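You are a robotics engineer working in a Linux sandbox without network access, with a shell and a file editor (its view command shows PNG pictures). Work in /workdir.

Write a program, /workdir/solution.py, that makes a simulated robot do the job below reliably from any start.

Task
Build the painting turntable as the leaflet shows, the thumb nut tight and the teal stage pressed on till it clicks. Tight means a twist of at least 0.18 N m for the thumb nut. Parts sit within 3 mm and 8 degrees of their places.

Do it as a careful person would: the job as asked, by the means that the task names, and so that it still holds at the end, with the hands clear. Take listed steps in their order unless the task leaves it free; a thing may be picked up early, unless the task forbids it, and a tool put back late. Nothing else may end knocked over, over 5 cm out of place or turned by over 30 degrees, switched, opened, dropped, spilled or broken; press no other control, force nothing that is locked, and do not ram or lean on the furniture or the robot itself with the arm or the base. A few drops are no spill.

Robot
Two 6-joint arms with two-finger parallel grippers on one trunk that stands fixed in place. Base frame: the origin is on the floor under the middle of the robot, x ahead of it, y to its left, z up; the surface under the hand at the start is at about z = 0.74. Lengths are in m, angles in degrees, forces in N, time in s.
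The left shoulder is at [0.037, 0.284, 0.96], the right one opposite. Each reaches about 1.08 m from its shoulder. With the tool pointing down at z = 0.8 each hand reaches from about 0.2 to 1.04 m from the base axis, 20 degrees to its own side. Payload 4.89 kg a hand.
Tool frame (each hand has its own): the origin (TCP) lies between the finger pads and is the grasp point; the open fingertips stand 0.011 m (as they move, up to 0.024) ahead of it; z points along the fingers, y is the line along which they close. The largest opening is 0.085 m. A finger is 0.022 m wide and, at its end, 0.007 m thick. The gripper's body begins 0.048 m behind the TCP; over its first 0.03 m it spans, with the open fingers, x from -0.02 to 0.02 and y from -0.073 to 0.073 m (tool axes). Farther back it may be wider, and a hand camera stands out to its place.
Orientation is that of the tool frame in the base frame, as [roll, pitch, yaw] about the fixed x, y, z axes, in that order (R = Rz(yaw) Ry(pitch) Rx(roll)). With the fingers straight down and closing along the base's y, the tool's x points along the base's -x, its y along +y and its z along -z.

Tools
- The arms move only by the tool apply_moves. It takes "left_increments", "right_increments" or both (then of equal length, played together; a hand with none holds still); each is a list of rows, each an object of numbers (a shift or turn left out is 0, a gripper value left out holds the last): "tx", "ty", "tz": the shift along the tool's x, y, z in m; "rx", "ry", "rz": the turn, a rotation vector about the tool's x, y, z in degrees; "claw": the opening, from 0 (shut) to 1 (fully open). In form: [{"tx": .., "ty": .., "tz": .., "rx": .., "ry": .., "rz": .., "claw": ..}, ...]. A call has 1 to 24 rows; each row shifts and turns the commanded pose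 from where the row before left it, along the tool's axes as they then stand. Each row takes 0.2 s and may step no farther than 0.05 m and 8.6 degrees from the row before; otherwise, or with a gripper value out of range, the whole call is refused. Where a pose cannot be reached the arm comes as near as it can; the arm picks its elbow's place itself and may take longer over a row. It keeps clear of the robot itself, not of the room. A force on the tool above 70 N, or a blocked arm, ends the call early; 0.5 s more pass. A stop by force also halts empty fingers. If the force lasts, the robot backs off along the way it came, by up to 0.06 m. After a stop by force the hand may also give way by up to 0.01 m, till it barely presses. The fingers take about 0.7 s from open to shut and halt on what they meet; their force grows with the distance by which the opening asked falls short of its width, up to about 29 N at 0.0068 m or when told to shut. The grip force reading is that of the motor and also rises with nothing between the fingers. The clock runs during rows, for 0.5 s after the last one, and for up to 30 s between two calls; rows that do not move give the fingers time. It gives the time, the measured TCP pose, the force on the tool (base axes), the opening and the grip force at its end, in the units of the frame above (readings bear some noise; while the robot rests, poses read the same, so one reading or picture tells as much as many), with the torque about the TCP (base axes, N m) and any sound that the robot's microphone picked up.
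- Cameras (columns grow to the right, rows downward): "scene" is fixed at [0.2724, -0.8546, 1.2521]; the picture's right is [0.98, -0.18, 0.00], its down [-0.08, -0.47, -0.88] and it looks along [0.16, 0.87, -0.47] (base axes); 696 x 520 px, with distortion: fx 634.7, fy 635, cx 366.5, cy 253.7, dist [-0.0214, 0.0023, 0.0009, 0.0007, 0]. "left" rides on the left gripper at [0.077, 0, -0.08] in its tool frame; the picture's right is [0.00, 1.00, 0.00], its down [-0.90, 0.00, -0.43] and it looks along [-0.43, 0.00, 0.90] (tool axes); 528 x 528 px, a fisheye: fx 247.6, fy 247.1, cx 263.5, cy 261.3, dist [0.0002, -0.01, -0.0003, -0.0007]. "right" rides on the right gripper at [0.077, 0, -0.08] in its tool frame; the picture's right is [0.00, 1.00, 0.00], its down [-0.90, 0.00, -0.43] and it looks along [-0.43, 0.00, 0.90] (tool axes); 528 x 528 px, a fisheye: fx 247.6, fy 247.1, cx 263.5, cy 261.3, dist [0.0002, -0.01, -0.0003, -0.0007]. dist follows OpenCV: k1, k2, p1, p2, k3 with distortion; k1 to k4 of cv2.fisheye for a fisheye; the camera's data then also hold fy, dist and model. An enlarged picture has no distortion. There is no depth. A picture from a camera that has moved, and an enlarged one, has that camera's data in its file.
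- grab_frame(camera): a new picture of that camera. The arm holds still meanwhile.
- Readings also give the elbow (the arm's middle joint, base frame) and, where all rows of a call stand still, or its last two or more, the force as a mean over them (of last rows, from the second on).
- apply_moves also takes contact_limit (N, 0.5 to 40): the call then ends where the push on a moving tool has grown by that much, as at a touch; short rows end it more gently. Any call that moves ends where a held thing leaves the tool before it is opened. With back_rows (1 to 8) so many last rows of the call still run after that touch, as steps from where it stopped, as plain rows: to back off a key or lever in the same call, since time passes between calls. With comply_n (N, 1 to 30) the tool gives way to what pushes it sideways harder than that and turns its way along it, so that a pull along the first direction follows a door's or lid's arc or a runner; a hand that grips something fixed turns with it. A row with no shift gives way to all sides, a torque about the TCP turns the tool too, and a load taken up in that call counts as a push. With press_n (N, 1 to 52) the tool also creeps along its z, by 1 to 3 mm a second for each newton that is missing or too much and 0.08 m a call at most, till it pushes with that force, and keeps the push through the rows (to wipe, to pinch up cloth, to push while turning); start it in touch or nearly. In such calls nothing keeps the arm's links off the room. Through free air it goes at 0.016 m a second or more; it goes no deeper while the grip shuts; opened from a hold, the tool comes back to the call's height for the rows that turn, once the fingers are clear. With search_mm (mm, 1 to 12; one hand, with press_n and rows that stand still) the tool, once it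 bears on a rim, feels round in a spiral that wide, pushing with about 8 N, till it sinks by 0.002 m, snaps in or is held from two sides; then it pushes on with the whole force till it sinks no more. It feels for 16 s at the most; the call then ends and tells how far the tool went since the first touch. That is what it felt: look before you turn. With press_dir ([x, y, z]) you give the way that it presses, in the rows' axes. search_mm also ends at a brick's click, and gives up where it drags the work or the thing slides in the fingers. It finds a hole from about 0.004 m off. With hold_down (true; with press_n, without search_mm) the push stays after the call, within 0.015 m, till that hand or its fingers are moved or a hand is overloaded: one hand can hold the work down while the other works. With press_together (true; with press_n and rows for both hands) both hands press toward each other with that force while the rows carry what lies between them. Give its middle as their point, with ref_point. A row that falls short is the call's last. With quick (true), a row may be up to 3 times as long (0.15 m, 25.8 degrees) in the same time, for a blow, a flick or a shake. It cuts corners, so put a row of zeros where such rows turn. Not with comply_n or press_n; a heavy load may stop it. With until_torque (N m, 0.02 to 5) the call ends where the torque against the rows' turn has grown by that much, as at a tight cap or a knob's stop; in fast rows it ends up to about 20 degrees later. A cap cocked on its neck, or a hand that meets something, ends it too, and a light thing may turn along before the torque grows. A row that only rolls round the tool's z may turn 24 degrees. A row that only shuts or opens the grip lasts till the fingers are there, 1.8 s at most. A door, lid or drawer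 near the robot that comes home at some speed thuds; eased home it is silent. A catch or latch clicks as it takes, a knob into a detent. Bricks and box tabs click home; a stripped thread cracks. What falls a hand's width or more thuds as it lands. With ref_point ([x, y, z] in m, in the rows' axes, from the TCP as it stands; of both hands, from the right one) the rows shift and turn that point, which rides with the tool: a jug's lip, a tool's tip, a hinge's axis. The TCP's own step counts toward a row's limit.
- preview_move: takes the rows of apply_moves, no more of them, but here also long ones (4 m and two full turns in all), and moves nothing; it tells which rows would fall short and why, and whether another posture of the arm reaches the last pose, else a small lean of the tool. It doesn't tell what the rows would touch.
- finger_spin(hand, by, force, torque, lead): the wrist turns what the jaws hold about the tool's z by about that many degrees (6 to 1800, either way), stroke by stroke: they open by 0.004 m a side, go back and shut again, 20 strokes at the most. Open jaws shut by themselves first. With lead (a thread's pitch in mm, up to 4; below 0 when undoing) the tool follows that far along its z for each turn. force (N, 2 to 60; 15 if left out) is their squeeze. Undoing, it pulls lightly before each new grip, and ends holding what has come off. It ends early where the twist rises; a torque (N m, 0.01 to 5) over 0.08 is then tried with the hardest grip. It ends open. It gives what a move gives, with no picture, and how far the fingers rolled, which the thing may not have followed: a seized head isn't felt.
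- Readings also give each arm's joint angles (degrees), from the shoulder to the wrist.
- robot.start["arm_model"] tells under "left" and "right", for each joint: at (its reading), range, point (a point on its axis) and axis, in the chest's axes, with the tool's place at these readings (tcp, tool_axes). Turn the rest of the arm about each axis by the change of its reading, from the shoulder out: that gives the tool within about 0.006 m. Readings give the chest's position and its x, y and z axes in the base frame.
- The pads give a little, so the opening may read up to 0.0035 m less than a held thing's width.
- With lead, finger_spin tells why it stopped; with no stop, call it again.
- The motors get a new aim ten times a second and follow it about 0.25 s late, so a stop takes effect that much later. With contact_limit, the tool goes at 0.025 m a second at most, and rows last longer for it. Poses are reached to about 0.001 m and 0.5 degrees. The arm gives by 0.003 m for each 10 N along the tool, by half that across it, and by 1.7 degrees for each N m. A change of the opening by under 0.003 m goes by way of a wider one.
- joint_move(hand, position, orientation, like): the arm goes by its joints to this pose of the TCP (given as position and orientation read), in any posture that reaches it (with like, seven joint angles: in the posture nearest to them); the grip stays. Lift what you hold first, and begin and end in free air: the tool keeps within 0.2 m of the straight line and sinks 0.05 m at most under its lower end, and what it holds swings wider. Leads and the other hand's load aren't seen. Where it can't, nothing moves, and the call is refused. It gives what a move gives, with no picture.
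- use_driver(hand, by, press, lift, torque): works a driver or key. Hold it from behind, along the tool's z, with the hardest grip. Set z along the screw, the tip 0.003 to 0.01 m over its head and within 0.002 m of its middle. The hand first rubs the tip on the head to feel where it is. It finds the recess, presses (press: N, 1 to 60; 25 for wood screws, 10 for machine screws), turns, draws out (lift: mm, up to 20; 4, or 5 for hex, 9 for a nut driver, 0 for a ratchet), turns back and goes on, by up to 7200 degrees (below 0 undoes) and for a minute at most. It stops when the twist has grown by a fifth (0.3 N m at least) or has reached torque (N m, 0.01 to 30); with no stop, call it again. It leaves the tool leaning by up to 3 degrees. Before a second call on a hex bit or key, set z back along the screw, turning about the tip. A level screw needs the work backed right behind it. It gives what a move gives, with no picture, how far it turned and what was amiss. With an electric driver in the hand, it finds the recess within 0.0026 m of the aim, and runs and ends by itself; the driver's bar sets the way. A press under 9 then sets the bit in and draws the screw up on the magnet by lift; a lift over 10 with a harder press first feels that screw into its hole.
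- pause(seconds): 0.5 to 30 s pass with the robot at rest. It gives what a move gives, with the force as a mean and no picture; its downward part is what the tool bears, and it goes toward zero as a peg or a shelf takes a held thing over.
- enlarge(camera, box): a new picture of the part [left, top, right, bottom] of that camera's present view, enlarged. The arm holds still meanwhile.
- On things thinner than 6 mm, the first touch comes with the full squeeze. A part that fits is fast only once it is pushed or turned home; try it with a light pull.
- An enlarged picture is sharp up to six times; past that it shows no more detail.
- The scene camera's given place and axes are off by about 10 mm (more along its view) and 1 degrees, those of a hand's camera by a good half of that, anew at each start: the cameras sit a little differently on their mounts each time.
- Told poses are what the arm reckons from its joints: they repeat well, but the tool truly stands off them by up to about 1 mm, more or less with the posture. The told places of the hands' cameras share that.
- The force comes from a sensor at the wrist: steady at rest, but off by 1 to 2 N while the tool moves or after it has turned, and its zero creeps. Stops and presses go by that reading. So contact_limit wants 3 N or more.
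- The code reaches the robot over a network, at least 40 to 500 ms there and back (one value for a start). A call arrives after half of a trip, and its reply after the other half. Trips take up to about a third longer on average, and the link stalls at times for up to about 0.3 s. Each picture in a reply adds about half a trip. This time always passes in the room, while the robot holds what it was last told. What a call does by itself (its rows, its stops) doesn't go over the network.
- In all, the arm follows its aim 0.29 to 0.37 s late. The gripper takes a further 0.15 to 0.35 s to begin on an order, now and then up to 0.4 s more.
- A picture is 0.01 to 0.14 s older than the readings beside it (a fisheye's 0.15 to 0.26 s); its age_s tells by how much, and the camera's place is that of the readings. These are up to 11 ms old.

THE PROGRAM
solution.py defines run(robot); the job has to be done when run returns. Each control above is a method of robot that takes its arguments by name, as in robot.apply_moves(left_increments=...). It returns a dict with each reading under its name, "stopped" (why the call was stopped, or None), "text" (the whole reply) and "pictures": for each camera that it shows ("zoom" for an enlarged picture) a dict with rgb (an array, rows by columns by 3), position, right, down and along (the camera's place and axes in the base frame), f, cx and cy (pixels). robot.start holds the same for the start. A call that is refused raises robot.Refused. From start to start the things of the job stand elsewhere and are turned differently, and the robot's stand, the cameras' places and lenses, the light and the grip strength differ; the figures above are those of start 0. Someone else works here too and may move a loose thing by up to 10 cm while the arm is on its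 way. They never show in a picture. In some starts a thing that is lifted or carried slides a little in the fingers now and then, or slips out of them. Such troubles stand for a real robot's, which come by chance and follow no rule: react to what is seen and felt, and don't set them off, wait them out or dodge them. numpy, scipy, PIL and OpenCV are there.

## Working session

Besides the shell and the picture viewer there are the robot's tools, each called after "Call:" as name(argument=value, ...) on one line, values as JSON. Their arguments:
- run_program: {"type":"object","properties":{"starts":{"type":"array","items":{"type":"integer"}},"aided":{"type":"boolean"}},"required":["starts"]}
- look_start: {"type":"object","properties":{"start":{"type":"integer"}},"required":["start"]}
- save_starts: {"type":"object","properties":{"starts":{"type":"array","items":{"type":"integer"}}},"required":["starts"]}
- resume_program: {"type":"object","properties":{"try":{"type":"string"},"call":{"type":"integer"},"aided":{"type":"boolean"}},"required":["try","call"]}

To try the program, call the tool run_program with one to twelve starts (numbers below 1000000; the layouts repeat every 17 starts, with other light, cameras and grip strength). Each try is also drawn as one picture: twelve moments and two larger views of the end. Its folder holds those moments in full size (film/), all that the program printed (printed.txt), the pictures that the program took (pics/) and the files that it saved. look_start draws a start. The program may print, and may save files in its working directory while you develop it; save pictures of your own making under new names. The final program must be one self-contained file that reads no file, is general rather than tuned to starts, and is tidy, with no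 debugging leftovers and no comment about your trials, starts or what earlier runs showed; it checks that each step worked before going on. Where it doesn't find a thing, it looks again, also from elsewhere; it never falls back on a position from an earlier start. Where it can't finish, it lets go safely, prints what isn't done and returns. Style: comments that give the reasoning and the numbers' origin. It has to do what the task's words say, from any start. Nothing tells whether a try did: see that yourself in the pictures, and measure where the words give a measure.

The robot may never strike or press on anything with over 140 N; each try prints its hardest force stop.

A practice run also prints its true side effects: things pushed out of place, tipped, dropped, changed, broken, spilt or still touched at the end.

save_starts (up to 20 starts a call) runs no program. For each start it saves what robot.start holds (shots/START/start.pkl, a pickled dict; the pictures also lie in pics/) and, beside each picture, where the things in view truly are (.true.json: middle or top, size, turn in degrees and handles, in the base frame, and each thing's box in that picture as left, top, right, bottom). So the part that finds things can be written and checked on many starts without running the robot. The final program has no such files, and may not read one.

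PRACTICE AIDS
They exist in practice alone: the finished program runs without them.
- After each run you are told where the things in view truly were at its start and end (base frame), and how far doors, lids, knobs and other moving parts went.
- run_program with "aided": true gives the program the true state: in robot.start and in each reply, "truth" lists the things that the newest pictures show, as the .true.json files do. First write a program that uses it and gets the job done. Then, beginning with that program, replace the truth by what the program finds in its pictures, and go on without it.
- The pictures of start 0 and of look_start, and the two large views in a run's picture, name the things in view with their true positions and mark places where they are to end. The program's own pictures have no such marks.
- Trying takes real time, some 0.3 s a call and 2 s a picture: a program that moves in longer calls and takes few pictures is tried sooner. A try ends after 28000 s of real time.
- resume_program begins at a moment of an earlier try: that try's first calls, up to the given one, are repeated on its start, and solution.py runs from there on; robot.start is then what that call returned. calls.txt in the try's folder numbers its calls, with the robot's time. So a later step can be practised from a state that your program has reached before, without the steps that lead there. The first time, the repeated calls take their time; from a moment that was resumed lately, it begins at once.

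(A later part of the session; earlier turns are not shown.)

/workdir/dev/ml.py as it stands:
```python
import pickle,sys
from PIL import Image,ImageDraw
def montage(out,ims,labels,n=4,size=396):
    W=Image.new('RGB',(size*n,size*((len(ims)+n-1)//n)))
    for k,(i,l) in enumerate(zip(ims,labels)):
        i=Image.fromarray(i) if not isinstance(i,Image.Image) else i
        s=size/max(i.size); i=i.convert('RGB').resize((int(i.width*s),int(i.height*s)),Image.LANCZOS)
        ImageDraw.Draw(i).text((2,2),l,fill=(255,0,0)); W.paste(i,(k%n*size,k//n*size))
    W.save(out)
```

```bash
cd /workdir/src; cat a_head.py b_view.py c_find.py
```

```text
"""Build the painting turntable: cage, six balls, platter, collar, thumb nut, stage.

Every part is round and of known size, so it is found by ring-shaped filters in pictures
flattened onto the table, and measured by fitting its outline in close pictures of the hand
cameras. Those are first calibrated on the circles of the base. Lengths are in m, angles in
degrees, all in the robot's base frame unless said otherwise.
"""
from collections import namedtuple

import cv2
import numpy as np
from numpy.linalg import norm
from scipy import ndimage
from scipy.optimize import least_squares
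from scipy.spatial.transform import Rotation

MM = 0.001
UP = np.array([0.0, 0.0, 1.0])
TABLE = 0.74
PAN = TABLE + 4 * MM                # floor of the two parts pans
BENCH = (TABLE + PAN) / 2           # either of the two, where it is not yet known which


class Mishap(Exception):
    """A step went wrong in a way that another try may mend."""


class GiveUp(Exception):
    """The job cannot go on."""


# ------------------------------------------------------------------------------------------
# The parts. Sizes were measured with the gripper and in calibrated pictures.
# ------------------------------------------------------------------------------------------

# A round wall of a part: radius (below 0 for a hole), height of its foot and its top, the
# mix of red, green and blue that is higher on the part than beside it (None where that may
# go either way), and its middle.
Wall = namedtuple('Wall', 'radius foot top mix x y', defaults=(None, 0.0, 0.0))
# width: what the fingers grip; tips: height of the fingertips over the part's foot; seat: height
# of that foot in the finished turntable.
Part = namedtuple('Part', 'name walls radius height width tips seat')

DARK = (-1 / 3, -1 / 3, -1 / 3)
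ORANGE = (0.7, 0.0, -0.7)
GOLD = (0.4, 0.4, -0.8)
TEAL = (-0.8, 0.4, 0.4)

SHOULDER = TABLE + 0.0505           # where the 12 mm spindle steps down to its M8 thread
SPINDLE_TIP = TABLE + 0.069
PITCH = 1.25 * MM
BALL_RADIUS = 9.5 * MM
RACE = 50 * MM                      # radius of the circle on which the balls run
POCKETS = [(RACE * np.cos(a), RACE * np.sin(a)) for a in np.radians(np.arange(0, 360, 60))]

BASE = Part('base', [Wall(0.0409, 0.014, 0.014, DARK), Wall(-0.059, 0.014, 0.014, DARK),
                     Wall(0.075, 0.0057, 0.0128, DARK)], 0.075, 0.014, None, None, TABLE)
CAGE = Part('cage', [Wall(*ring, ORANGE, *at) for at in POCKETS
                     for ring in ((0.0135, 0.0, 0.008), (-0.0103, 0.0007, 0.0074))],
            0.064, 0.017, 0.0295, 0.0075, TABLE + 0.014)
BALL = Part('ball', [], BALL_RADIUS, 0.019, 0.019, 0.005, TABLE + 0.014)
PLATTER = Part('platter', [Wall(0.07497, 0.002, 0.005)], 0.075, 0.017, 0.032, 0.0065, TABLE + 0.033)
COLLAR = Part('collar', [Wall(0.012, 0.0, 0.009, DARK)], 0.012, 0.009, 0.024, 0.002, SHOULDER)
NUT = Part('thumb nut', [Wall(0.0137, 0.0, 0.012, GOLD)], 0.014, 0.012, 0.028, 0.003, TABLE + 0.06)
STAGE = Part('stage', [Wall(0.0278, 0.039, 0.048, TEAL)], 0.028, 0.048, 0.056, 0.032, TABLE + 0.038)


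# ------------------------------------------------------------------------------------------
# Pictures and outline fits
# ------------------------------------------------------------------------------------------

# The hand camera's nominal place and axes (right, down, along) in the tool frame.
CAMERA_AT = np.array([0.077, 0.0, -0.08])
CAMERA_AXES = np.array([[0, 1, 0], [-0.90259, 0, -0.43051], [-0.43051, 0, 0.90259]])


def turn(axis, degrees):
    return Rotation.from_euler(axis, degrees, degrees=True).as_matrix()


def spin(vector):
    return Rotation.from_rotvec(vector, degrees=True).as_matrix()


def gap(a, b):
    """Distance between two places as seen from above."""
    return float(np.hypot(a[0] - b[0], a[1] - b[1]))


def fingertip(opening):
    """How far the fingertips stand ahead of the TCP: they swing on links 57 mm long."""
    return 0.0245 - 0.05715 + np.sqrt(0.05715 ** 2 - (opening / 2 - 0.005) ** 2)


def pixels(lens, v):
    """Where points, given in a camera's axes, lie in its picture."""
    if lens.get('model') == 'fisheye':
        off = np.hypot(v[..., 0], v[..., 1]) + 1e-9
        angle = np.arctan2(off, v[..., 2])
        scale = angle * np.polyval([*lens['dist'][::-1], 1], np.minimum(angle, 1.3) ** 2) / off
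    else:
        scale = 1 / np.maximum(v[..., 2], 1e-3)
    return (v[..., :2] * scale[..., None] * [lens['f'], lens.get('fy', lens['f'])]
            + [lens['cx'], lens['cy']])


class View:
    """A hand camera's picture with the tool pose it was taken from.

    mount is the camera's error on the hand (shift in mm, turn in degrees). The array is the
    arm's own, so a calibration also corrects the pictures taken before it. cover is the middle
    and the radius of a part in the hand.
    """

    def __init__(self, picture, position, axes, opening, mount, cover=None):
        self.lens, self.cover = picture, cover
        self.rgb = cv2.GaussianBlur(np.asarray(picture['rgb'], np.float32), (0, 0), 0.7)
        self.position, self.axes, self.opening, self.mount = position, axes, opening, mount
        # The lighter things in a picture are the table and the pans, which are nearly grey.
        some = self.rgb[::6, ::6].reshape(-1, 3) + 1
        self.typical = np.median(some[some.min(1) >= np.percentile(some.min(1), 60)], axis=0)

    @property
    def eye(self):
        return self.position + self.axes @ (CAMERA_AT + self.mount[:3] * MM)

    def rays(self, points):
        return (points - self.eye) @ (self.axes @ spin(self.mount[3:]) @ CAMERA_AXES.T)

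    def project(self, points):
        return pixels(self.lens, self.rays(points))

    def behind(self, points, height):
        """Where the lines of sight through points pass a height."""
        ray = points - self.eye
        return self.eye + ray * (height - self.eye[2]) / ray[..., 2:]

    def sample(self, points, image=None):
        """The picture, or an image made from it, at a two-dimensional array of points."""
        return cv2.remap(self.rgb if image is None else image,
                         self.project(points).astype(np.float32), None,
                         cv2.INTER_LINEAR, borderMode=cv2.BORDER_REPLICATE)

    def shows(self, points, margin=1.5 * MM):
        """Which points are in the picture and not behind the fingers or what they hold."""
        v = self.rays(points)
        at = pixels(self.lens, v)
        seen = ((at > 2) & (at < np.array(self.rgb.shape[1::-1]) - 3)).all(-1)
        seen &= v[..., 2] > 0.5 * norm(v, axis=-1)    # the lens ends at 60 degrees
        eye = CAMERA_AT + self.mount[:3] * MM
        ray = (points - self.position) @ self.axes - eye
        for x in (0.02, 0.0115, 0.0, -0.0115):                  # slices through the gripper
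            share = (x - eye[0]) / np.minimum(ray[..., 0], -1e-6)
            out = np.abs(eye[1] + share * ray[..., 1]) - self.opening / 2
            back = fingertip(self.opening) - eye[2] - share * ray[..., 2]
            finger = (back > -margin) & (out > -margin) & (out < 0.017 + margin) & (x < 0.02)
            inner = np.interp(back, (0.036, 0.065, 0.066), (0, -self.opening / 3, -1))
            links = (back > 0.036) & (out > inner - margin) & (out < back + 0.005)
            seen &= ~((share < 1.02) & (finger | links))
        if self.cover:
            middle, radius = self.cover
            beside = norm(self.behind(points, middle[2]) - middle, axis=-1) > radius + 3 * MM
            seen &= beside | (points[..., 2] > middle[2] - 0.02)
        return seen


def posed(points, pose):
    """A pose is the middle of a part's foot followed by a rotation vector."""
    return points @ spin(pose[3:]).T + pose[:3]


def outline(part, eye):
    """The part's outline seen from eye, all in its own axes: points, outward normals, mixes."""
    if part is BALL:
        along = eye - BALL_RADIUS * UP
        sine = BALL_RADIUS / norm(along)
        along /= norm(along)
        across = np.linalg.svd(along[None])[2][1:]
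        a = np.linspace(0, 2 * np.pi, 48, endpoint=False)
        normals = np.c_[np.cos(a), np.sin(a)] @ across * np.sqrt(1 - sine ** 2) + sine * along
        return BALL_RADIUS * (UP + normals), normals, np.zeros((len(a), 3))
    pieces = []
    for wall in part.walls:
        count = int(np.clip(abs(wall.radius) * 8000 / len(part.walls), 16, 120))
        a = np.linspace(0, 2 * np.pi, count, endpoint=False)
        normals = np.c_[np.cos(a), np.sin(a), 0 * a]
        points = normals * wall.radius + [wall.x, wall.y, 0]
        # A wall that faces the camera ends at its foot, one that faces away at its top.
        facing = ((eye - points) * normals).sum(1) > 0
        points[:, 2] = np.where(facing, wall.foot, wall.top)
        pieces.append((points, normals, np.tile(wall.mix or (0, 0, 0), (count, 1))))
        if part.radius < 0.05:              # seen close up, the near top edge shows as well
            top = np.c_[points[facing, :2], np.full(facing.sum(), wall.top)]
            pieces.append((top[::2], normals[facing][::2], 0 * top[::2]))
    return [np.concatenate(piece) for piece in zip(*pieces)]


class Outline:
    """What a view shows of a part's outline if the part has the pose given."""

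    def __init__(self, view, part, pose):
        axes = spin(pose[3:])
        local, normals, mixes = outline(part, (view.eye - pose[:3]) @ axes)
        seen = view.shows(posed(local, pose))
        self.hidden = seen.mean() < 0.25
        seen |= self.hidden
        self.view, self.pose, self.local, self.mixes = view, pose, local[seen], mixes[seen]
        self.points, self.normals = posed(self.local, pose), normals[seen] @ axes.T
        sight = self.points - view.eye
        self.along = np.cross(self.normals, sight if part is BALL else axes[:, 2])
        self.along /= norm(self.along, axis=1, keepdims=True)
        self.pixel = norm(sight, axis=1).mean() / view.lens['f']

    def strength(self, fall):
        """Edge strength from the fall of colour outward; the outline's points come first."""
        return np.where(self.mixes.any(1)[:, None], (fall * self.mixes[:, None]).sum(2),
                        norm(fall, axis=2) / np.sqrt(3))

    def vote(self, reach, rise):
        """The pose, within reach sideways and rise in height, that puts most points on edges."""
        step = max(0.35 * MM, self.pixel)
        sight = self.points.mean(0) - self.view.eye
        x, y, z = np.meshgrid(*[np.arange(-reach, reach, step)] * 2,
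                              np.linspace(-rise, rise, 1 + 2 * int(np.ceil(rise / 0.003))))
        shifts = np.c_[x.flat, y.flat, 0 * z.ravel()] + np.outer(z, sight / sight[2])
        inside, outside = (self.view.sample((self.points + k * self.normals)[:, None] + shifts)
                           for k in (-step, step))
        votes = np.tanh(self.strength(inside - outside) / 8).sum(0)
        return self.pose + np.r_[shifts[votes.argmax()], 0, 0, 0]

    def find_edges(self, reach):
        """Takes the strongest edge across each point, within reach of it."""
        half = int(max(reach / self.pixel, 1.5) * 2) + 1
        steps = np.arange(-half - 3, half + 4) * self.pixel / 2
        lines = self.points[:, None] + steps[:, None] * self.normals[:, None]
        # Lines side by side are averaged against the camera's grain.
        colours = np.mean([self.view.sample(lines + k * self.pixel * self.along[:, None])
                           for k in (-2, -1, 0, 1, 2)], axis=0)
        strength = self.strength(-2 * ndimage.gaussian_filter1d(colours, 1.4, axis=1, order=1))
        best = strength[:, 3:-3].argmax(1) + 3
        before, peak, after = (strength[np.arange(len(best)), best + k] for k in (-1, 0, 1))
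        self.found = (peak > 1.2) & (peak > before) & (peak > after)    # grey levels a pixel
        self.found &= not self.hidden
        shift = (before - after) / np.minimum(2 * (before - 2 * peak + after), -1e-6)
        offset = steps[best] + np.clip(shift, -1, 1) * self.pixel / 2
        self.edges = self.view.project(self.points + offset[:, None] * self.normals)
        tangent = self.view.project(self.points + MM * self.along) - self.view.project(self.points)
        # Across the edge in the picture, scaled so that misses come out in mm.
        self.across = tangent[:, ::-1] * [1, -1] / ((tangent ** 2).sum(1, keepdims=True) + 1e-9)
        return self

    def misses(self, pose):
        here = self.view.project(posed(self.local, pose))
        return ((self.edges - here) * self.across).sum(1)[self.found]

    def support(self, pose):
        """The share of the visible outline that has an edge within 0.4 mm."""
        return (np.abs(self.misses(pose)) < 0.4).sum() / len(self.found)


def fit(view, part, pose, reach=5 * MM, rise=0.0, tilt=0.0):
    """Fit a part's outline to a view; gives its pose and the support that the picture lends it.

    The guess may be off by about reach sideways, by rise in height and by tilt degrees.
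    """
    start, windows = np.array(pose, float), [reach, reach, reach / 2, MM, 0.7 * MM]
    if part.radius < 0.05:                  # small parts have other edges close to the outline
        start, windows = Outline(view, part, start).vote(reach, rise), [0.7 * MM, 0.6 * MM]
    free = np.diag([reach, reach, rise, tilt, tilt, 5.0 * (part is CAGE)])
    free = free[free.any(1)]
    change = np.zeros(len(free))
    for window in windows:
        edges = Outline(view, part, start + change @ free).find_edges(window)

        def errors(x):
            # Cauchy's loss, so that stray edges count for little.
            misses = edges.misses(start + x @ free) / (window / MM / 5)
            return np.r_[np.sign(misses) * np.sqrt(np.log1p(misses ** 2)), x / 2]

        change = least_squares(errors, change, max_nfev=20).x
    return start + change @ free, edges.support(start + change @ free)


def grounded(view, part, pose, floor):
    """The pose on that floor in which the part looks most like it does in the pose given."""
    middle = view.behind(pose[:3] + UP * part.height / 2, floor + part.height / 2)
    return np.r_[middle[:2], floor, pose[3:]]


def calibrate(views, pose):
    """Fit the camera's mount, with the base's place, to the base's circles in all views."""
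    mount, pose = views[0].mount, np.array(pose, float)
    x = np.r_[mount, pose[:2] / MM]
    for window in (8 * MM, 4 * MM, 2 * MM, 1 * MM):
        edges = [Outline(view, BASE, pose).find_edges(window) for view in views]

        def errors(x):
            mount[:], pose[:2] = x[:6], x[6:] * MM
            return np.concatenate([e.misses(pose) for e in edges] + [x[:6] / 100])

        x = least_squares(errors, x, loss='cauchy', f_scale=window / MM / 8, max_nfev=25).x
        errors(x)
    return pose, min(e.support(pose) for e in edges)


# ------------------------------------------------------------------------------------------
# Finding things
# ------------------------------------------------------------------------------------------

WORK_AREA = (0.19, -0.66, 1.08, 0.60)       # what the two arms reach of the table


def around(place, reach):
    return place[0] - reach, place[1] - reach, place[0] + reach, place[1] + reach


def ramp(x, zero, one):
    return np.clip((x - zero) / (one - zero), 0, 1).astype(np.float32)


def blur(image, sigma):
    return cv2.GaussianBlur(image.astype(np.float32), (0, 0), sigma)


class Leaflet:
    """The leaflet's stand. It is in the hands' way, and its print looks like the parts."""

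    HALF_WIDTH, HEIGHT, DEPTH, SLOPE = 0.21, 0.265, 0.193, np.tan(np.radians(30))

    def __init__(self, views):
        self.foot, self.axes = np.array([0.0, 0.0, TABLE]), np.eye(3)
        lights = [np.log(view.rgb.mean(2) + 20) for view in views]

        def edges(back, side, up, step):
            """The sideways change of light that each view sees at points of a leaning plane."""
            points = np.dstack([back + up * self.SLOPE, side, up]) @ self.axes.T + self.foot
            seen = np.array([view.shows(points, 4 * MM) for view in views])
            change = np.gradient([v.sample(points, i) for v, i in zip(views, lights)], axis=2)
            return np.tanh(change / step / 15) * seen, seen.sum(0)

        # The sheet is the leaning plane on which the print falls together in all views.
        step = 3 * MM
        x, y = np.mgrid[0.4:1.15:step, -0.65:0.6:step]
        agreement = np.zeros(x.shape)
        for up in np.arange(0.04, self.HEIGHT, 0.016):
            change, count = edges(x, y, 0 * x + up, step)
            agreement += (change.sum(0) ** 2 - (change ** 2).sum(0)) / (count + 1) ** 1.5
        along = np.arange(-self.HALF_WIDTH, self.HALF_WIDTH + 1e-6, step) / step
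        found = []
        for yaw in np.arange(-25, 25.1, 0.5):
            rows = np.arange(-35, 36)[:, None] + along * np.tan(np.radians(yaw))
            score = cv2.filter2D(agreement, -1, ramp(np.abs(rows), 1.5, 0),
                                 borderType=cv2.BORDER_CONSTANT)
            found.append((score.max(), x.flat[score.argmax()], y.flat[score.argmax()], yaw))
        _, self.foot[0], self.foot[1], yaw = max(found)
        self.axes = turn('z', yaw)

        # Its sides are the two lines, a sheet's width apart, that run all the way up.
        up, side = np.mgrid[0.02:0.25:0.004, -0.33:0.33:MM]
        change, count = edges(0 * up, side, up, MM)
        line = np.abs(change.sum(1)).sum(0) / (count.sum(0) + len(up))
        line = ndimage.uniform_filter1d(line, 9)
        width = int(2 * self.HALF_WIDTH / MM) - 4
        shift = side[0, np.argmax(line[width:] * line[:-width]) + width // 2]
        self.foot += shift * self.axes[:, 1]

    def distance(self, points):
        """How far points are from the wedge that the stand fills."""
        back, side, up = np.moveaxis((points - self.foot) @ self.axes, -1, 0)
        face = (up * self.SLOPE - back) / np.hypot(1, self.SLOPE)
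        outside = np.maximum.reduce([face, -back, back - self.DEPTH, up - self.HEIGHT, 0 * up])
        return np.hypot(outside, np.maximum(np.abs(side) - self.HALF_WIDTH, 0))

    def hides(self, points, eye):
        points, eye = (points - self.foot) @ self.axes, (eye - self.foot) @ self.axes
        normal = np.array([1, 0, -self.SLOPE])
        share = (eye @ normal) / (eye @ normal - np.maximum(points @ normal, 0))
        hit = eye + share[..., None] * (points - eye)
        return (points @ normal > 0.008) & (np.abs(hit[..., 1]) < self.HALF_WIDTH)


class Plan:
    """Views flattened onto a level plane and blended; what lies off that plane blurs away.

    Colours are relative to each view's typical colour, which takes out exposure and cast.
    """

    def __init__(self, views, height, area, step, leaflet=None):
        x, y = np.meshgrid(np.arange(area[0], area[2], step), np.arange(area[1], area[3], step),
                           indexing='ij')
        self.points, self.step = np.dstack([x, y, 0 * x + height]), step
        total, weights = np.full(self.points.shape, 1e-6), np.full(x.shape, 1e-6)
        for view in views:
            seen = view.shows(self.points, 3 * MM)
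            if leaflet:
                seen &= ~leaflet.hides(self.points, view.eye)
            inset = cv2.distanceTransform(seen.astype(np.uint8), cv2.DIST_L2, 3) * step
            # A view's sharpness on the plane falls quickly with distance and slant.
            weight = ramp(inset, 0, 0.02) / ((self.points - view.eye) ** 2).sum(2) ** 2
            total += view.sample(self.points) / view.typical * weight[..., None]
            weights += weight
        self.seen = (weights > 1e-3).astype(np.float32)
        self.rgb = (total / weights[..., None]).astype(np.float32)
        self.grey = self.rgb.mean(2)

    def ring(self, image, inner, outer, harmonic=None):
        """The mean of an image over a ring round each point; radii in mm."""
        reach = int(outer * MM / self.step) + 1
        dx, dy = np.mgrid[-reach:reach + 1, -reach:reach + 1]
        radius = np.hypot(dx, dy) * self.step / MM
        kernel = ((radius >= inner) & (radius <= outer)).astype(np.float32)
        kernel /= kernel.sum()
        if harmonic:
            kernel *= harmonic(6 * np.arctan2(dy, dx))
        return cv2.filter2D(image, -1, kernel)

    def spokes(self, image, radius, count):
        """The image at count places on a circle round each point; radius in mm."""
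        shifts = radius * MM / self.step * np.exp(2j * np.pi * np.arange(count) / count)
        return np.array([cv2.warpAffine(image, np.array([[1, 0, s.real], [0, 1, s.imag]]),
                                        image.shape[::-1], borderMode=cv2.BORDER_REPLICATE)
                         for s in shifts])

    def tinted(self, hue, spread):
        hsv = cv2.cvtColor(self.rgb, cv2.COLOR_RGB2HSV)
        return ramp(np.abs(hsv[..., 0] - hue), spread + 6, spread) * ramp(hsv[..., 1], 0.12, 0.28)

    def likeness(self, part):
        """How much each point looks like the part's middle (1 is a clear find), and its yaw."""
        yaw = np.zeros(self.grey.shape)
        light = np.log(blur(self.grey, 1.5 * MM / self.step) + 0.02)
        if part is BASE:                    # dark in the middle and at the rim, light outside
            outside = np.sort(self.spokes(self.ring(light, 0, 6), 92, 12), axis=0)[2]
            score = np.minimum(outside - self.ring(light, 62, 72),
                               outside - self.ring(light, 10, 36)) / 0.7
        elif part is CAGE:                  # orange, six times round
            orange = self.tinted(23, 12)
            six = self.ring(orange, 20, 63, np.cos) + 1j * self.ring(orange, 20, 63, np.sin)
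            score = np.abs(six) / 0.25 * self.ring(orange, 7, 14)
            yaw = np.degrees(np.angle(six)) / 6
        elif part is BALL:                  # a glint with a darker, but not black, rim all round
            rim = np.sort(self.spokes(light, 8, 12), axis=0)
            black = ramp(self.ring(light, 14, 20) - self.ring(light, 5, 8), 0.3, 0.5)
            score = (self.ring(light, 0, 3.5) - (rim[-2] + rim[5]) / 2) / 0.2 * (1 - black)
            score *= ramp(self.ring(self.tinted(35, 25), 5, 13), 0.35, 0.2)
        elif part is PLATTER:               # a step down to the outside, all round
            steps = self.spokes(light, 71, 36) - self.spokes(light, 78, 36)
            score = np.clip(steps / 0.04, -1, 1).mean(0) * ramp(self.ring(light, 20, 70), -0.4, -0.1)
        elif part is COLLAR:
            score = (np.median(self.spokes(light, 21, 12), axis=0)
                     - self.spokes(light, 9, 8).max(0)) / 0.9
            score *= 1 - self.ring(self.tinted(35, 25) * ramp(self.rgb[..., 0], 0.5, 0.6), 5, 11)
        elif part is NUT:
            gold = self.tinted(49, 15)
            score = self.ring(gold, 6, 12) - 1.5 * self.ring(gold, 20, 26)
        else:
            teal = self.tinted(175, 20)
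            score = (self.ring(teal, 0, 27) - 0.5 * self.ring(teal, 29, 36)
                     - self.ring(teal, 50, 60))
        # Parts lie on something light: the table, a pan or the platter.
        ground = np.median(self.spokes(light, part.radius / MM + 18, 12), axis=0)
        in_view = ramp(self.ring(self.seen, 0, 15), 0.9, 1)
        return score * in_view * (0.4 + 0.6 * ramp(ground, -0.7, -0.45)), yaw


def candidates(views, part, area, floor, leaflet=None, least=0.3):
    """Likely poses of a part that stands on the floor given, each with its score, best first."""
    face = {'cage': 0.006, 'platter': 0.005, 'ball': 0.012}.get(part.name, part.height)
    step = float(np.clip((area[3] - area[1]) / 400, 0.7 * MM, 1.5 * MM))
    plan = Plan(views, floor + face, area, step * (1.7 if part.radius > 0.05 else 1), leaflet)
    score, yaw = plan.likeness(part)
    score = blur(score, 0.8)
    peaks = (score == ndimage.maximum_filter(score, int(2.4 * part.radius / plan.step)))
    found = [(float(score[at]), np.array([*plan.points[at][:2], floor, 0, 0, yaw[at]]))
             for at in zip(*np.nonzero(peaks & (score > least)))]
    return sorted(found, key=lambda item: -item[0])


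def glints(view, pose):
    """Whether a ball lies here: it mirrors the lamps as small bright spots, flat steel does not."""
    plan = Plan([view], pose[2] + 0.011, around(pose, 0.01), 0.25 * MM)
    spots = cv2.morphologyEx(plan.rgb[..., 2], cv2.MORPH_TOPHAT,
                             cv2.getStructuringElement(cv2.MORPH_ELLIPSE, (17, 17)))
    return spots[norm(plan.points[..., :2] - pose[:2], axis=2) < 4 * MM].max() > 0.18
```

```bash
cd /workdir/src; cat d_arm.py z_dev.py; cat ../dev/d2.py ../ed.py ../build.sh
```

```text
# ------------------------------------------------------------------------------------------
# The arms. A station is a pose of a hand: x, y, z of the TCP, yaw and lean.
# ------------------------------------------------------------------------------------------

WIDE = 0.085                        # the largest opening
WRIST = 0.242                       # from the TCP back to the wrist joint
LOW = TABLE + 0.135                 # with the TCP this high, hand and load clear the spindle
HIGH = TABLE + 0.3                  # and this high, the fingers clear the leaflet
REST = [{'tx': 0.0}] * 2            # lets the arm settle, since pictures lag the readings


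def hand_axes(yaw, lean):
    """The tool's axes: fingers down, turned about the vertical, leaned about the closing line."""
    return turn('z', yaw) @ np.diag([-1.0, 1.0, -1.0]) @ turn('y', lean)


def raised(station, by):
    return station + np.r_[0, 0, by, np.zeros(len(station) - 3)]


class Load:
    """A part in the fingers: where its middle is in the tool frame, and the lean that levels it."""

    def __init__(self, part, pose, arm):
        self.part, self.origin, self.origin_yaw = part, pose, arm.here[3]
        self.update(pose, arm)
        self.middle[1] = 0.0                # the fingers centre what they grip

    def update(self, pose, arm):
        up = spin(pose[3:]) @ UP
        self.middle = (pose[:3] + up * self.part.height / 2 - arm.position) @ arm.axes
        self.lean = np.degrees(np.arcsin(up @ arm.axes[:, 0]))
        self.yaw = pose[5] - arm.here[3]

    def pose(self, arm):
        foot = arm.position + arm.axes @ self.middle - UP * self.part.height / 2
        return np.r_[foot, 0, 0, (self.yaw + arm.here[3] + 30) % 60 - 30]

    def station(self, place, height, yaw):
        """The station at which the part is level, with its foot at this place and height."""
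        middle = np.r_[place[:2], height + self.part.height / 2]
        return np.r_[middle - hand_axes(yaw, self.lean) @ self.middle, yaw, self.lean]


class Arm:
    def __init__(self, robot, side, readings):
        self.robot, self.side, self.readings = robot, side, readings
        self.sign = 1 if side == 'left' else -1
        self.lens = readings['pictures'][side]
        self.shoulder = np.array(readings['arm_model'][side]['point'][0][:2])
        self.mount = np.zeros(6)
        self.load = None
        self.heard = ''

    def read(self, name):
        return np.array(self.readings[f'{self.side}_{name}'])

    @property
    def position(self):
        return self.read('position')

    @property
    def axes(self):
        return turn('xyz', self.read('orientation'))

    @property
    def here(self):
        """The hand's station; the joints tell how far a yaw beyond half a turn has gone."""
        joints, axes = self.read('joint angles'), self.axes
        rough = self.sign * (joints[6] - joints[0])
        yaw = np.degrees(np.arctan2(-axes[0, 1], axes[1, 1]))
        return np.r_[self.position, rough + (yaw - rough + 180) % 360 - 180,
                     np.degrees(np.arcsin(axes[2, 0]))]

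    def overreach(self, station):
        """The level shift that brings a station into the ring that the wrist reaches."""
        wrist = station[:3] - WRIST * hand_axes(*station[3:])[:, 2]
        out = wrist[:2] - self.shoulder
        farthest = 0.1 + np.sqrt(0.795 ** 2 - (wrist[2] - 0.96) ** 2)
        return np.r_[out * (np.clip(norm(out), 0.295, farthest) / norm(out) - 1), 0, 0, 0]

    def least_lean(self, *places):
        """The smallest lean with which the hand reaches all these (place, yaw), low down."""
        return min(sorted(range(-34, 35, 2), key=abs), key=lambda lean: sum(
            norm(self.overreach(np.r_[place[:2], LOW, yaw, lean])) for place, yaw in places))

    def over(self, place, height, yaw=0.0):
        return np.r_[place[:2], height, yaw, self.least_lean((place, yaw))]

    def play(self, rows, **options):
        """Runs the rows; tells whether a limit given among the options ended them."""
        for first in range(0, len(rows), 24):
            options[f'{self.side}_increments'] = rows[first:first + 24]
            reply = self.robot.apply_moves(**options)
            self.readings.update(reply)
            self.heard += str(reply.get('heard', ''))
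            stop = reply['stopped']
            if stop and 'asked' not in stop:
                raise Mishap(stop)
            if self.load and not self.holds(self.load.part):
                raise Mishap('it left the fingers')
            if stop:
                return True
        return False

    def rows(self, stations, step):
        """Rows through the stations, bent round what the arm cannot reach."""
        rows, position, axes = [], self.position, self.axes
        for start, end in zip([self.here, *stations], stations):
            path = np.array([start] + [s + self.overreach(s) for s in np.linspace(start, end, 20)])
            change = np.diff(path, axis=0)
            length = np.maximum(norm(change[:, :3], axis=1) / step, norm(change[:, 3:], axis=1) / 7.5)
            length = np.r_[0, np.cumsum(length + 1e-9)]
            for at in np.linspace(0, length[-1], int(np.ceil(length[-1])) + 1)[1:]:
                station = np.array([np.interp(at, length, column) for column in path.T])
                shift, next_axes = (station[:3] - position) @ axes, hand_axes(*station[3:])
                twist = Rotation.from_matrix(axes.T @ next_axes).as_rotvec(degrees=True)
                rows.append(dict(zip(('tx', 'ty', 'tz', 'rx', 'ry', 'rz'),
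                                     np.r_[shift, twist].tolist())))
                position, axes = station[:3], next_axes
        return rows

    def move(self, *stations, opening=None, wary=False):
        """Goes through free air; where that is not sure (wary), slowly and feeling for a touch."""
        rows = self.rows(stations, 0.02 if self.load else 0.04)
        if opening:
            rows[0]['claw'] = opening / WIDE
        if self.play(rows + REST, **({'contact_limit': 7} if wary else {})):
            raise Mishap('the hand met something on its way')
        if norm((stations[-1] + self.overreach(stations[-1]))[:3] - self.position) > 0.015:
            raise Mishap('the arm fell short')

    def align(self, station, within=0.35 * MM):
        """The joints have some play, so a pose is reached closely only by correcting it."""
        for _ in range(5):
            if self.play(self.rows([station], 4 * MM), contact_limit=6):
                raise Mishap('the hand met something on its way')
            if gap(self.position, station) < within:
                return

    def lower(self, height):
        """Straight down at 1 cm/s, to this height of the TCP or to a touch."""
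        return self.play(self.rows([raised(self.here, height - self.position[2])], 2 * MM),
                         contact_limit=4)

    def rise(self):
        if self.position[2] < LOW - 0.01:
            self.move(raised(self.here, LOW - self.position[2]))

    def fingers(self, opening):
        self.play([{'claw': float(min(opening / WIDE, 1))}])

    def holds(self, part):
        return abs(self.read('opening') - part.width) < 3 * MM

    def release(self):
        self.load = None
        self.fingers(self.read('opening') + 0.01)

    def view(self, picture):
        cover = None
        if self.load and self.load.part is not CAGE:
            cover = self.position + self.axes @ self.load.middle, self.load.part.radius
        return View(picture, self.position, self.axes, float(self.read('opening')), self.mount,
                    cover)

    def glance(self):
        return self.view(self.robot.grab_frame(camera=self.side)['pictures'][self.side])

    def look(self, place, radius):
        """An enlarged picture of all within radius of a point."""
        a = np.linspace(0, 2 * np.pi, 16, endpoint=False)
        points = place[:3] + radius * np.c_[np.cos(a), np.sin(a), 0 * a]
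        at = self.view(self.lens).project(points)
        size = np.array(self.lens['rgb'].shape[1::-1])
        half = np.clip(np.ptp(at, axis=0).max() / 2, size.min() / 12, size.min() / 2)
        middle = np.clip((at.min(0) + at.max(0)) / 2, half, size - half)
        box = [int(round(x)) for x in (*(middle - half), *(middle + half))]
        return self.view(self.robot.enlarge(camera=self.side, box=box)['pictures']['zoom'])

    def look_at(self, part, pose, margin=0.015):
        return self.look(raised(pose, 0.7 * part.height), part.radius + margin)


# ---------------- development logging
import pickle, sys, time, builtins, traceback
np.set_printoptions(precision=1, suppress=True, linewidth=220)
LOG=[];TR=[None];JOB=[None];NC=[0];_f=open('trace.txt','w')
def T(*a):
    builtins.print('[%d %.0f]'%(NC[0],JOB[0].readings['time'] if JOB[0] else 0),*a,file=_f,flush=True)
def print(*a):
    T('!!',*a);builtins.print('[%d]'%NC[0],*[str(x)[:150] for x in a])
class Spy:
    def __init__(s,r): s.r=r;s.start=r.start;s.Refused=r.Refused
    def __getattr__(s,n):
        def f(**k):
            r=getattr(s.r,n)(**k);NC[0]+=1
            if r.get('pictures'): TR[0]=r.get('truth')
            if r.get('stopped') or r.get('heard'): T('  stop',str(r.get('stopped'))[:110],'heard',r.get('heard'))
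            return r
        return f
def _true(part,pose):
    n={'thumb nut':'nut'}.get(part.name,part.name)
    t=[t for t in TR[0] or [] if t['name'].split()[-1]==n and 'centre' in t]
    if not t: return ''
    t=min(t,key=lambda t:gap(t['centre'],pose))
    z=t['centre'][2]-part.height/2 if part is not BASE else .74
    return 'err %s tilt %s'%((pose[:3]-[*t['centre'][:2],z])*1e3,t['tilt'])
def _wrap(name):
    old=getattr(Arm,name)
    def f(self,*a,**k):
        v=old(self,*a,**k);fr=sys._getframe(1)
        if fr.f_code.co_name=='look_at': fr=fr.f_back
        v.n=len(LOG)
        LOG.append(dict(tag=fr.f_code.co_name,call=NC[0],cam=self.side,lens={k:x for k,x in v.lens.items() if k!='rgb'},args=(v.position,v.axes,v.opening,v.mount.copy(),v.cover),truth=TR[0],fits=[],load=self.load.part.name if self.load else None,axis=JOB[0].axis))
        return v
    setattr(Arm,name,f)
_wrap('look');_wrap('glance')
_fit=fit
def fit(view,part,pose,**k):
    p,s=_fit(view,part,pose,**k);fr=sys._getframe(1)
    LOG[view.n]['fits'].append((part.name,np.array(pose),k,p.copy(),s))
    T('  fit',fr.f_code.co_name,part.name,'sc %.2f'%fr.f_locals.get('score',0) if 'score' in fr.f_locals else '','sup %.2f'%s,p[:3]*1e3,p[3:] if k.get('tilt') or part is CAGE else '','d',(p-pose)[:3]*1e3,_true(part,p))
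    return p,s
_sp=glints
def glints(v,p):
    s=_sp(v,p)
    if len(p)==6: return s
    LOG[v.n].setdefault('sp',[]).append((p,s))
    if len(LOG[v.n]['sp'])==6: T('  pockets',[int(x[1]) for x in LOG[v.n]['sp']])
    return s
def _tr(cls,name,after):
    old=getattr(cls,name)
    def f(self,*a,**k):
        r=old(self,*a,**k);T(name,after(self,r,*a));return r
    setattr(cls,name,f)
_tr(Arm,'align',lambda s,r,st,*a:(s.position-st[:3])*1e3)
_tr(Arm,'lower',lambda s,r,h:'%s short %.1f F %s %s'%(r,(s.position[2]-h)*1e3,s.read('contact_force'),'load-axis %s'%((s.load.pose(s)[:3]-[*JOB[0].axis,s.load.part.seat])*1e3) if s.load else ''))
_tr(Arm,'fingers',lambda s,r,o:'%.1f -> %.1f F %s T %.2f z %.1f'%(o*1e3,s.read('opening')*1e3,s.read('contact_force'),s.read('torque')[2],s.position[2]*1e3))
_tr(Job,'grips',lambda s,r,p,*a:'%s %s %s'%(s.arm.side,p.name,[(a,b,round(c*1e3)) for a,b,c in r[:3]]))
_tr(Job,'calibrate_camera',lambda s,r:np.round(s.arm.mount,2).tolist())
_tr(Job,'read_survey',lambda s,r,*a:'front %.3f %s'%(s.front,{k:[tuple(np.round(g[:2],2).tolist()) for g in v] for k,v in s.guesses.items()}))
_tr(Job,'on_spindle',lambda s,r,p:'%s %s'%(p.name,r))
_tr(Job,'twist_tight',lambda s,r:r)
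_play=Arm.play
def play(self,rows,**k):
    r=_play(self,rows,**k)
    if ['rz'] in map(list,rows): T('  roll',len(rows),r,'T',np.round(self.read('torque'),2).tolist(),'F',self.read('contact_force'),'j7',self.read('joint angles')[6],'op',self.read('opening')*1e3)
    return r
Arm.play=play
_init=Job.__init__
def init(s,r): _init(s,r);JOB[0]=s
Job.__init__=init
_run=run
def run(robot):
    t0=time.time()
    try: _run(Spy(robot))
    except Exception: builtins.print(traceback.format_exc()[-900:]);T(traceback.format_exc())
    finally:
        j=JOB[0];pickle.dump(dict(log=LOG,leaf=(j.leaflet.foot,j.leaflet.axes) if j.leaflet else None),open('log.pkl','wb'))
    builtins.print('real %.0f sim %.0f pics %d'%(time.time()-t0,j.readings['time'],len(LOG)))
import pickle,glob,sys,os,numpy as np
sys.path.insert(0,'/workdir/dev')
from ml import montage
from PIL import Image
exec(''.join(open(f).read() for f in sorted(glob.glob('/workdir/src/[a-y]_*.py'))))
np.set_printoptions(precision=2,suppress=True,linewidth=200)
PARTS={p.name:p for p in(BASE,CAGE,BALL,PLATTER,COLLAR,NUT,STAGE)}
def runs(*pat): return sorted(r for p in pat for r in glob.glob(f'/workdir/runs/{p}*') if os.path.exists(r+'/log.pkl'))
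def load(run):
    D=pickle.load(open(run+'/log.pkl','rb'));L=D['log']
    P=sorted([p for p in glob.glob(run+'/pics/*.png') if not os.path.basename(p).startswith('000')],key=lambda p:int(os.path.basename(p).split('_')[0]))
    lf=Leaflet.__new__(Leaflet)
    if D['leaf']: lf.foot,lf.axes=D['leaf']
    for e,p in zip(L,P): e['file']=p;e['run']=run.split('/')[-1].replace('_start','/');e['leaf']=lf
    return [e for e in L if 'file' in e]
def view(e):
    return View(dict(e['lens'],rgb=np.array(Image.open(e['file']).convert('RGB'))),*e['args'])
def truth(e,part):
    n={'thumb nut':'nut'}.get(part.name,part.name)
    return [np.array([*t['centre'][:2],t['foot_top_z'][0] if n!='ball' else t['centre'][2]-.009,0,0,t['yaw'] if n=='cage' else 0]) for t in e['truth'] or [] if t['name'].split()[-1]==n]
def draw(v,part=None,pose=None,k=2,im=None):
    if im is None: im=cv2.resize(np.array(v.lens['rgb']),None,fx=k,fy=k,interpolation=cv2.INTER_CUBIC)
    if part is not None:
        e=Outline(v,part,pose).find_edges(.0007);P=v.project(posed(e.local,pose));ok=e.found.copy();ok[ok]=abs(e.misses(pose))<.4
        for p,o in zip(P,ok): cv2.circle(im,tuple(int(x) for x in (p+.5)*k),2,(0,255,0) if o else (255,0,0),-1)
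    return im
import re
class Ed:
    def __init__(s,p): s.p='/workdir/src/'+p;s.s=open(s.p).read()
    def rep(s,a,b):
        assert s.s.count(a)==1,(s.s.count(a),a);s.s=s.s.replace(a,b);return s
    def fn(s,name,new):
        m=re.search(r'^( *)def %s\(.*?(?=\n+(?:\1\S|\S)|\n*\Z)'%name,s.s,re.S|re.M);assert m,name
        s.s=s.s[:m.start()]+new.strip('\n')+s.s[m.end():] if new else s.s[:m.start()].rstrip('\n')+s.s[m.end():];return s
    def save(s): open(s.p,'w').write(s.s)
#!/bin/bash
cd /workdir
if [ "$1" = final ]; then cat src/[a-y]_*.py > solution.py; else cat src/[a-z]_*.py > solution.py; fi
python3 -m py_compile solution.py && wc -l solution.py
```

```bash
cd /workdir/src; sed -n 1,300p e_job.py
```

```text
# ------------------------------------------------------------------------------------------
# The job
# ------------------------------------------------------------------------------------------

TRIES = 6
SAME = 0.012                        # two sightings this close together are of one thing
PLAY = 0.014                        # the fingers come down this much wider than the part
# How far above its seat a part comes to rest when merely set down: the nut in the chamfer of
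# its thread, the stage on its catches.
LOOSE = {NUT.name: 0.007, STAGE.name: 0.0015}


class Job:
    def __init__(self, robot):
        self.robot, self.readings = robot, dict(robot.start)
        self.left, self.right = (Arm(robot, side, self.readings) for side in ('left', 'right'))
        self.arm = self.left                # the one at work; the other is parked
        self.leaflet = None
        self.front = np.inf                 # nothing tall stands nearer than this x
        self.axis = None                    # x and y of the spindle
        self.disc = BASE                    # what shows where that is; the platter hides the base
        self.cage = None                    # its pose on the spindle
        self.guesses = {}                   # for each kind of part, where to look for it first
        self.doubts = []                    # places where a close look did not bear a find out
        self.free_spot = None               # where the platter lay: level and clear

    def steps(self):
        return [('find the parts', self.survey),
                ('set the cage on the base', lambda: self.add(CAGE)),
                ('put six balls in the cage', self.fill_cage),
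                ('set the platter on the balls', lambda: self.add(PLATTER)),
                ('set the collar on the spindle', lambda: self.add(COLLAR)),
                ('start the thumb nut', lambda: self.add(NUT)),
                ('tighten the thumb nut', self.tighten_nut),
                ('set the stage on the platter', lambda: self.add(STAGE)),
                ('press the stage till it clicks', self.press_stage)]

    def attempt(self, name, action, *arguments):
        """Gives the action's result, or None after a mishap, with the hand made empty."""
        try:
            return action(*arguments)
        except (Mishap, self.robot.Refused) as mishap:
            print(f'{name}: {mishap}')
        self.let_go()

    # ---- getting about

    def travel(self, goal, opening=None):
        """Beyond the leaflet's foot, where tall things stand, the hand only goes straight in."""
        arm = self.arm
        arm.rise()
        out, back = (np.r_[min(s[0], self.front), s[1:]] for s in (arm.here, goal))
        if norm(arm.position - goal[:3]) > 0.04 or goal[0] <= self.front:
            if arm.position[0] > self.front + 5 * MM:
                arm.move(out, wary=True)
            arm.move(back, opening=opening)
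        if goal[0] > self.front:
            arm.move(goal, opening=opening, wary=True)

    def park(self):
        self.travel(np.array([0.42, 0.55 * self.arm.sign, HIGH, 0, 0]))

    def use(self, arm):
        if arm is not self.arm:
            self.park()
            self.arm = arm
        return arm

    def arm_for(self, part, place):
        """The arm on the side of the part's pan, unless the place is too far across for it."""
        own, other = (self.left, self.right)[::1 if part in (CAGE, BALL) else -1]
        return self.use(own if gap(place, own.shoulder) < 0.95 and place[1] * own.sign > -0.27
                        else other)

    def let_go(self):
        """Puts back what the hand holds where it came from, and lifts the hand."""
        arm, load = self.arm, self.arm.load
        for _ in range(3):
            self.readings.update(self.robot.pause(seconds=1))
            try:
                if arm.load and arm.holds(load.part):
                    home = load.station(load.origin, load.origin[2], load.origin_yaw)
                    self.travel(raised(home, LOW - home[2]))
                    arm.lower(home[2] - MM)
                if load:
                    self.guesses[load.part.name].insert(0, load.pose(arm))
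                arm.release()
                return arm.rise()
            except (Mishap, self.robot.Refused) as mishap:
                print(f'letting go: {mishap}')

    # ---- finding and measuring

    def survey(self):
        views = []
        for arm, x, y in ((self.left, 0.7, 0.22), (self.left, 0.46, 0.33), (self.right, 0.7, -0.22),
                          (self.right, 0.5, -0.12), (self.right, 0.46, -0.42), (self.left, 0.52, 0.05)):
            arm.move(np.array([x, y, HIGH + 0.04, 0, 0]), opening=WIDE)
            views.append(arm.glance())
        self.read_survey(views, [BASE])
        for arm in (self.right, self.left):
            self.use(arm)
            if not any(self.attempt('calibration', self.calibrate_camera) for _ in range(TRIES)):
                raise GiveUp('the base could not be measured')
        self.read_survey(views, [CAGE, BALL, PLATTER, COLLAR, NUT, STAGE])

    def read_survey(self, views, parts):
        self.leaflet = leaflet = Leaflet(views)
        self.front = leaflet.foot[0] - leaflet.HALF_WIDTH * abs(leaflet.axes[0, 1]) - 0.025
        middle = leaflet.foot - [0.17, 0, 0]    # of the bench; far from it, finds are less likely
        for part in parts:
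            found = candidates(views, part, WORK_AREA, TABLE if part is BASE else BENCH, leaflet)
            found.sort(key=lambda item: gap(item[1], middle) / 2 - min(item[0], 0.7))
            self.guesses[part.name] = [pose for _, pose in found if part is BASE
                                       or self.floor(pose) == BENCH][:8 if part is BALL else 3]

    def calibrate_camera(self):
        """Views from two heights, from the side and turned both ways fix all of the mount."""
        arm, views = self.arm, []
        arm.mount[:] = 0
        base = next(self.sightings(BASE))
        for x, y, z, yaw in ((0, 0, 0.1, 0), (-0.05, 0, 0, -90), (0, 0.06 * arm.sign, 0, 0),
                             (-0.05, 0, 0, 90), (0, 0, -0.009, 0)):
            self.travel(arm.over(base[:2] + [x, y], LOW + z, yaw))
            views.append(arm.look_at(BASE, base))
        base, support = calibrate(views, base)
        self.axis = base[:2]
        self.guesses[BASE.name].insert(0, base)
        if support < 0.45:
            self.doubts.append(base)
            raise Mishap('the views of the base disagree')
        return True

    def floor(self, place):
        """The height of what a loose part lies on: table or pan, or else the turntable."""
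        if gap(place, self.axis) > BASE.radius:
            return BENCH
        return CAGE.seat if self.disc is BASE else STAGE.seat

    def sightings(self, part):
        """Looks from above where the part is thought to be, then everywhere; yields its poses.

        A find counts once two views from different places agree on it, which shows that it
        lies on the bench and is not some detail of a tall thing.
        """
        guesses = self.guesses[part.name]
        first = guesses[0] if guesses else self.arm.position
        grid = sorted(((self.front + x, y) for x in (-0.3, -0.1, 0.1)
                       for y in np.arange(-0.55, 0.5, 0.2)), key=lambda place: gap(place, first))
        for _ in range(2 * len(grid)):
            if not guesses and not grid:
                break
            place = (guesses or grid).pop(0)
            for pose in self.look_down(part, place, 0.035)[:3]:
                if gap(pose, place) < SAME or any(gap(pose, again) < SAME
                                                  for again in self.look_down(part, pose, -0.035)):
                    yield pose
        self.doubts.clear()
        raise Mishap('none is to be seen')

    def look_down(self, part, place, aside):
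        arm = self.arm if part is self.disc else self.arm_for(part, place)
        x = np.clip(place[0], 0.37, self.front)
        lean = np.clip(150 * (x - place[0]), -25, 0)        # points the fingers at a far place
        self.travel(np.array([x, place[1] + aside, HIGH, 0, lean]), WIDE)
        reach = 0.125 + part.radius         # a thing may have been moved by 0.1 m
        return self.pick_out(arm.look(np.r_[place[:2], TABLE], reach), part, place, reach)

    def pick_out(self, view, part, place, reach):
        """The poses of a part that a view shows round a place, the nearest first."""
        area = around(place, reach + 0.02)
        if part is self.disc:
            found = candidates([view], part, area, part.seat, self.leaflet)
        else:
            found = [(score, pose) for floor in (BENCH, self.floor(self.axis))
                     for score, pose in candidates([view], part, area, floor, self.leaflet)
                     if self.floor(pose) == floor and not self.belongs(view, part, pose)
                     and (part is not BALL or glints(view, pose))]
        poses = []
        for score, guess in sorted(found, key=lambda item: -item[0])[:6 if part is BALL else 3]:
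            pose, support = fit(view, part, guess, rise=(0.01 if part is BASE else 0.003))
            pose = grounded(view, part, pose, guess[2])
            if (support > (0.3 if part is BALL else 0.4)
                    and sum(gap(pose, doubt) < SAME for doubt in self.doubts) < 2):
                poses.append(pose)
        return sorted(poses, key=lambda pose: gap(pose, place))

    def belongs(self, view, part, pose):
        """Whether a find on the turntable is the spindle, or a ball in its pocket."""
        height = pose[2] + part.height / 2
        known = [*view.behind(np.linspace([*self.axis, height], [*self.axis, SPINDLE_TIP]), height),
                 *(self.pockets() if part is BALL else [])]
        return min(gap(pose, place) for place in known) < 0.008

    def find(self, part):
        """Brings a hand over a loose part; gives its pose and the picture that shows it."""
        for guess in self.sightings(part):
            arm = self.arm_for(part, guess)
            self.travel(arm.over(guess, LOW), part.width + PLAY)
            view = arm.look_at(part, guess, 0.04 if part.radius < 0.05 else 0.02)
            for pose in self.pick_out(view, part, guess, part.radius + 0.02):
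                self.guesses[part.name][:] = [g for g in self.guesses[part.name]
                                              if gap(g, pose) > SAME]
                return pose, view
            self.doubts.append(guess)
            self.guesses[part.name].insert(0, guess)

    def watch_base(self, station):
        """Measures the spindle's place from station(), which depends on it; gives the view."""
        arm = self.arm
        for _ in range(4):
            self.travel(station(), None if arm.load else WIDE)
            guess = np.r_[self.axis, self.disc.seat, 0, 0, 0]
            view = arm.look_at(self.disc, guess)
            pose, support = fit(view, self.disc, guess, rise=0.3 * MM)
            if support > 0.35:
                self.axis = pose[:2]
                return view
            near = self.pick_out(arm.look(guess, 0.19), self.disc, guess, 0.19)
            if not near and arm.load:
                raise Mishap('the base is no longer where it was')
            self.guesses[self.disc.name].insert(0, guess)
            self.axis = (near[0] if near else next(self.sightings(self.disc)))[:2]
        raise Mishap('the base could not be measured')

    def over_base(self):
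        return self.arm.over(self.axis, LOW + 0.01)

    def watch_load(self):
        """Measures the part in the fingers, where it may have slid."""
        arm, part = self.arm, self.arm.load.part
        expected = arm.load.pose(arm)
        view = arm.look_at(part, expected, 0.012)
        pose, support = fit(view, part, expected, reach=2 * MM, rise=0.2 * MM)
        if gap(pose, expected) > 0.8 * MM or support < 0.5:
            pose, support = fit(view, part, expected, reach=6 * MM, rise=4 * MM,
                                tilt=0 if part is BALL else 3)
            if support > 0.4:
                arm.load.update(pose, arm)

    # ---- picking up

    def grips(self, part, pose, view):
        """Ways to grip a part, as (yaw, lean, offset along the fingers' width), best first."""
        arm, opening = self.arm, part.width + PLAY
        plan = Plan([view], pose[2] + 0.006, around(pose, 0.045), 0.5 * MM)
        # Sharp edges round a small part are rims or neighbours on which a finger would land.
        slope = np.hypot(*np.gradient(np.log(blur(plan.grey, 1.2) + 0.05)))
        clutter = ramp(slope, 0.02, 0.05) * (part.radius < 0.02)
        for z in pose[2] + np.linspace(*((0.006, 0.013) if part is BALL else (0, part.height)), 4):
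            beside = view.behind(plan.points, z)[..., :2] - pose[:2]
            clutter *= norm(beside, axis=2) > part.radius + 2 * MM
        # The hand as spheres (x, y, z, radius): fingers, links, body, wrist and camera.
        spheres = np.array([(0, side * y, z, radius) for side in (-1, 1) for y, z, radius in (
            (opening / 2 + 0.005, 0.014, 0.012), (opening / 2 + 0.018, -0.025, 0.02),
            (0.048, -0.06, 0.025), (0, -0.11, 0.05), (0, -0.2, 0.06))] + [(0.08, 0, -0.09, 0.035)])
        posts = [(self.axis, 0.006, SPINDLE_TIP)] + [
            (stage, STAGE.radius, PAN + STAGE.height)
            for stage in self.guesses[STAGE.name][:1] if part is not STAGE]
        ways = []
        for yaw in range(-90, 91, 10):
            # All but a ball keep their lean till they are set down.
            lean = arm.least_lean((pose, yaw), *[(self.axis, 0)] * (part is not BALL))
            ahead, side = np.moveaxis((plan.points - pose[:3]) @ turn('z', yaw), 2, 0)[:2]
            for offset in np.array([0, 3, -3, 6, -6]) * MM:
                station = self.grip_station(part, pose, yaw, lean, offset)
                under = (np.abs(ahead - offset) < 0.0125) & (np.abs(side) < opening / 2 + 0.014)
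                points = station[:3] + spheres[:, :3] @ hand_axes(yaw, lean).T
                room = np.min([self.leaflet.distance(points)] + [
                    np.hypot(np.maximum(norm(points[:, :2] - at[:2], axis=1) - radius, 0),
                             np.maximum(points[:, 2] - top, 0)) for at, radius, top in posts], axis=0)
                cost = (20 * clutter[under].mean() + abs(yaw) / 300 + abs(lean) / 30
                        + abs(offset + np.clip(lean / 4, -6, 6) * MM) / 0.015
                        + max(0.008 - (room - spheres[:, 3]).min(), 0) / 0.004
                        + norm(arm.overreach(station)) / MM)
                ways.append((cost, yaw, lean, offset))
        return [way[1:] for way in sorted(ways)]

    @staticmethod
    def grip_station(part, pose, yaw, lean, offset):
        """A leaning hand grips higher up, since one corner of each fingertip comes lower."""
        axes = hand_axes(yaw, lean)
        height = part.tips + offset * axes[2, 0] + 0.011 * abs(axes[2, 0])
        return np.r_[pose[:3] + height * UP - axes @ [offset, 0, fingertip(part.width)], yaw, lean]

    def fetch(self, part):
        self.pick_up(part, *self.find(part))

    def pick_up(self, part, pose, view):
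        arm, grips = self.arm, self.grips(part, pose, view)
        self.guesses[part.name].insert(0, pose)
        for _ in range(4):
            station = self.grip_station(part, pose, *grips[0])
            self.travel(raised(station, LOW - station[2]), part.width + PLAY)
            arm.move(raised(station, 0.032), wary=True)
            pose = self.measure_closely(part, pose)
            station = self.grip_station(part, pose, *grips[0])
            arm.align(raised(station, 0.022), 0.6 * MM)
```

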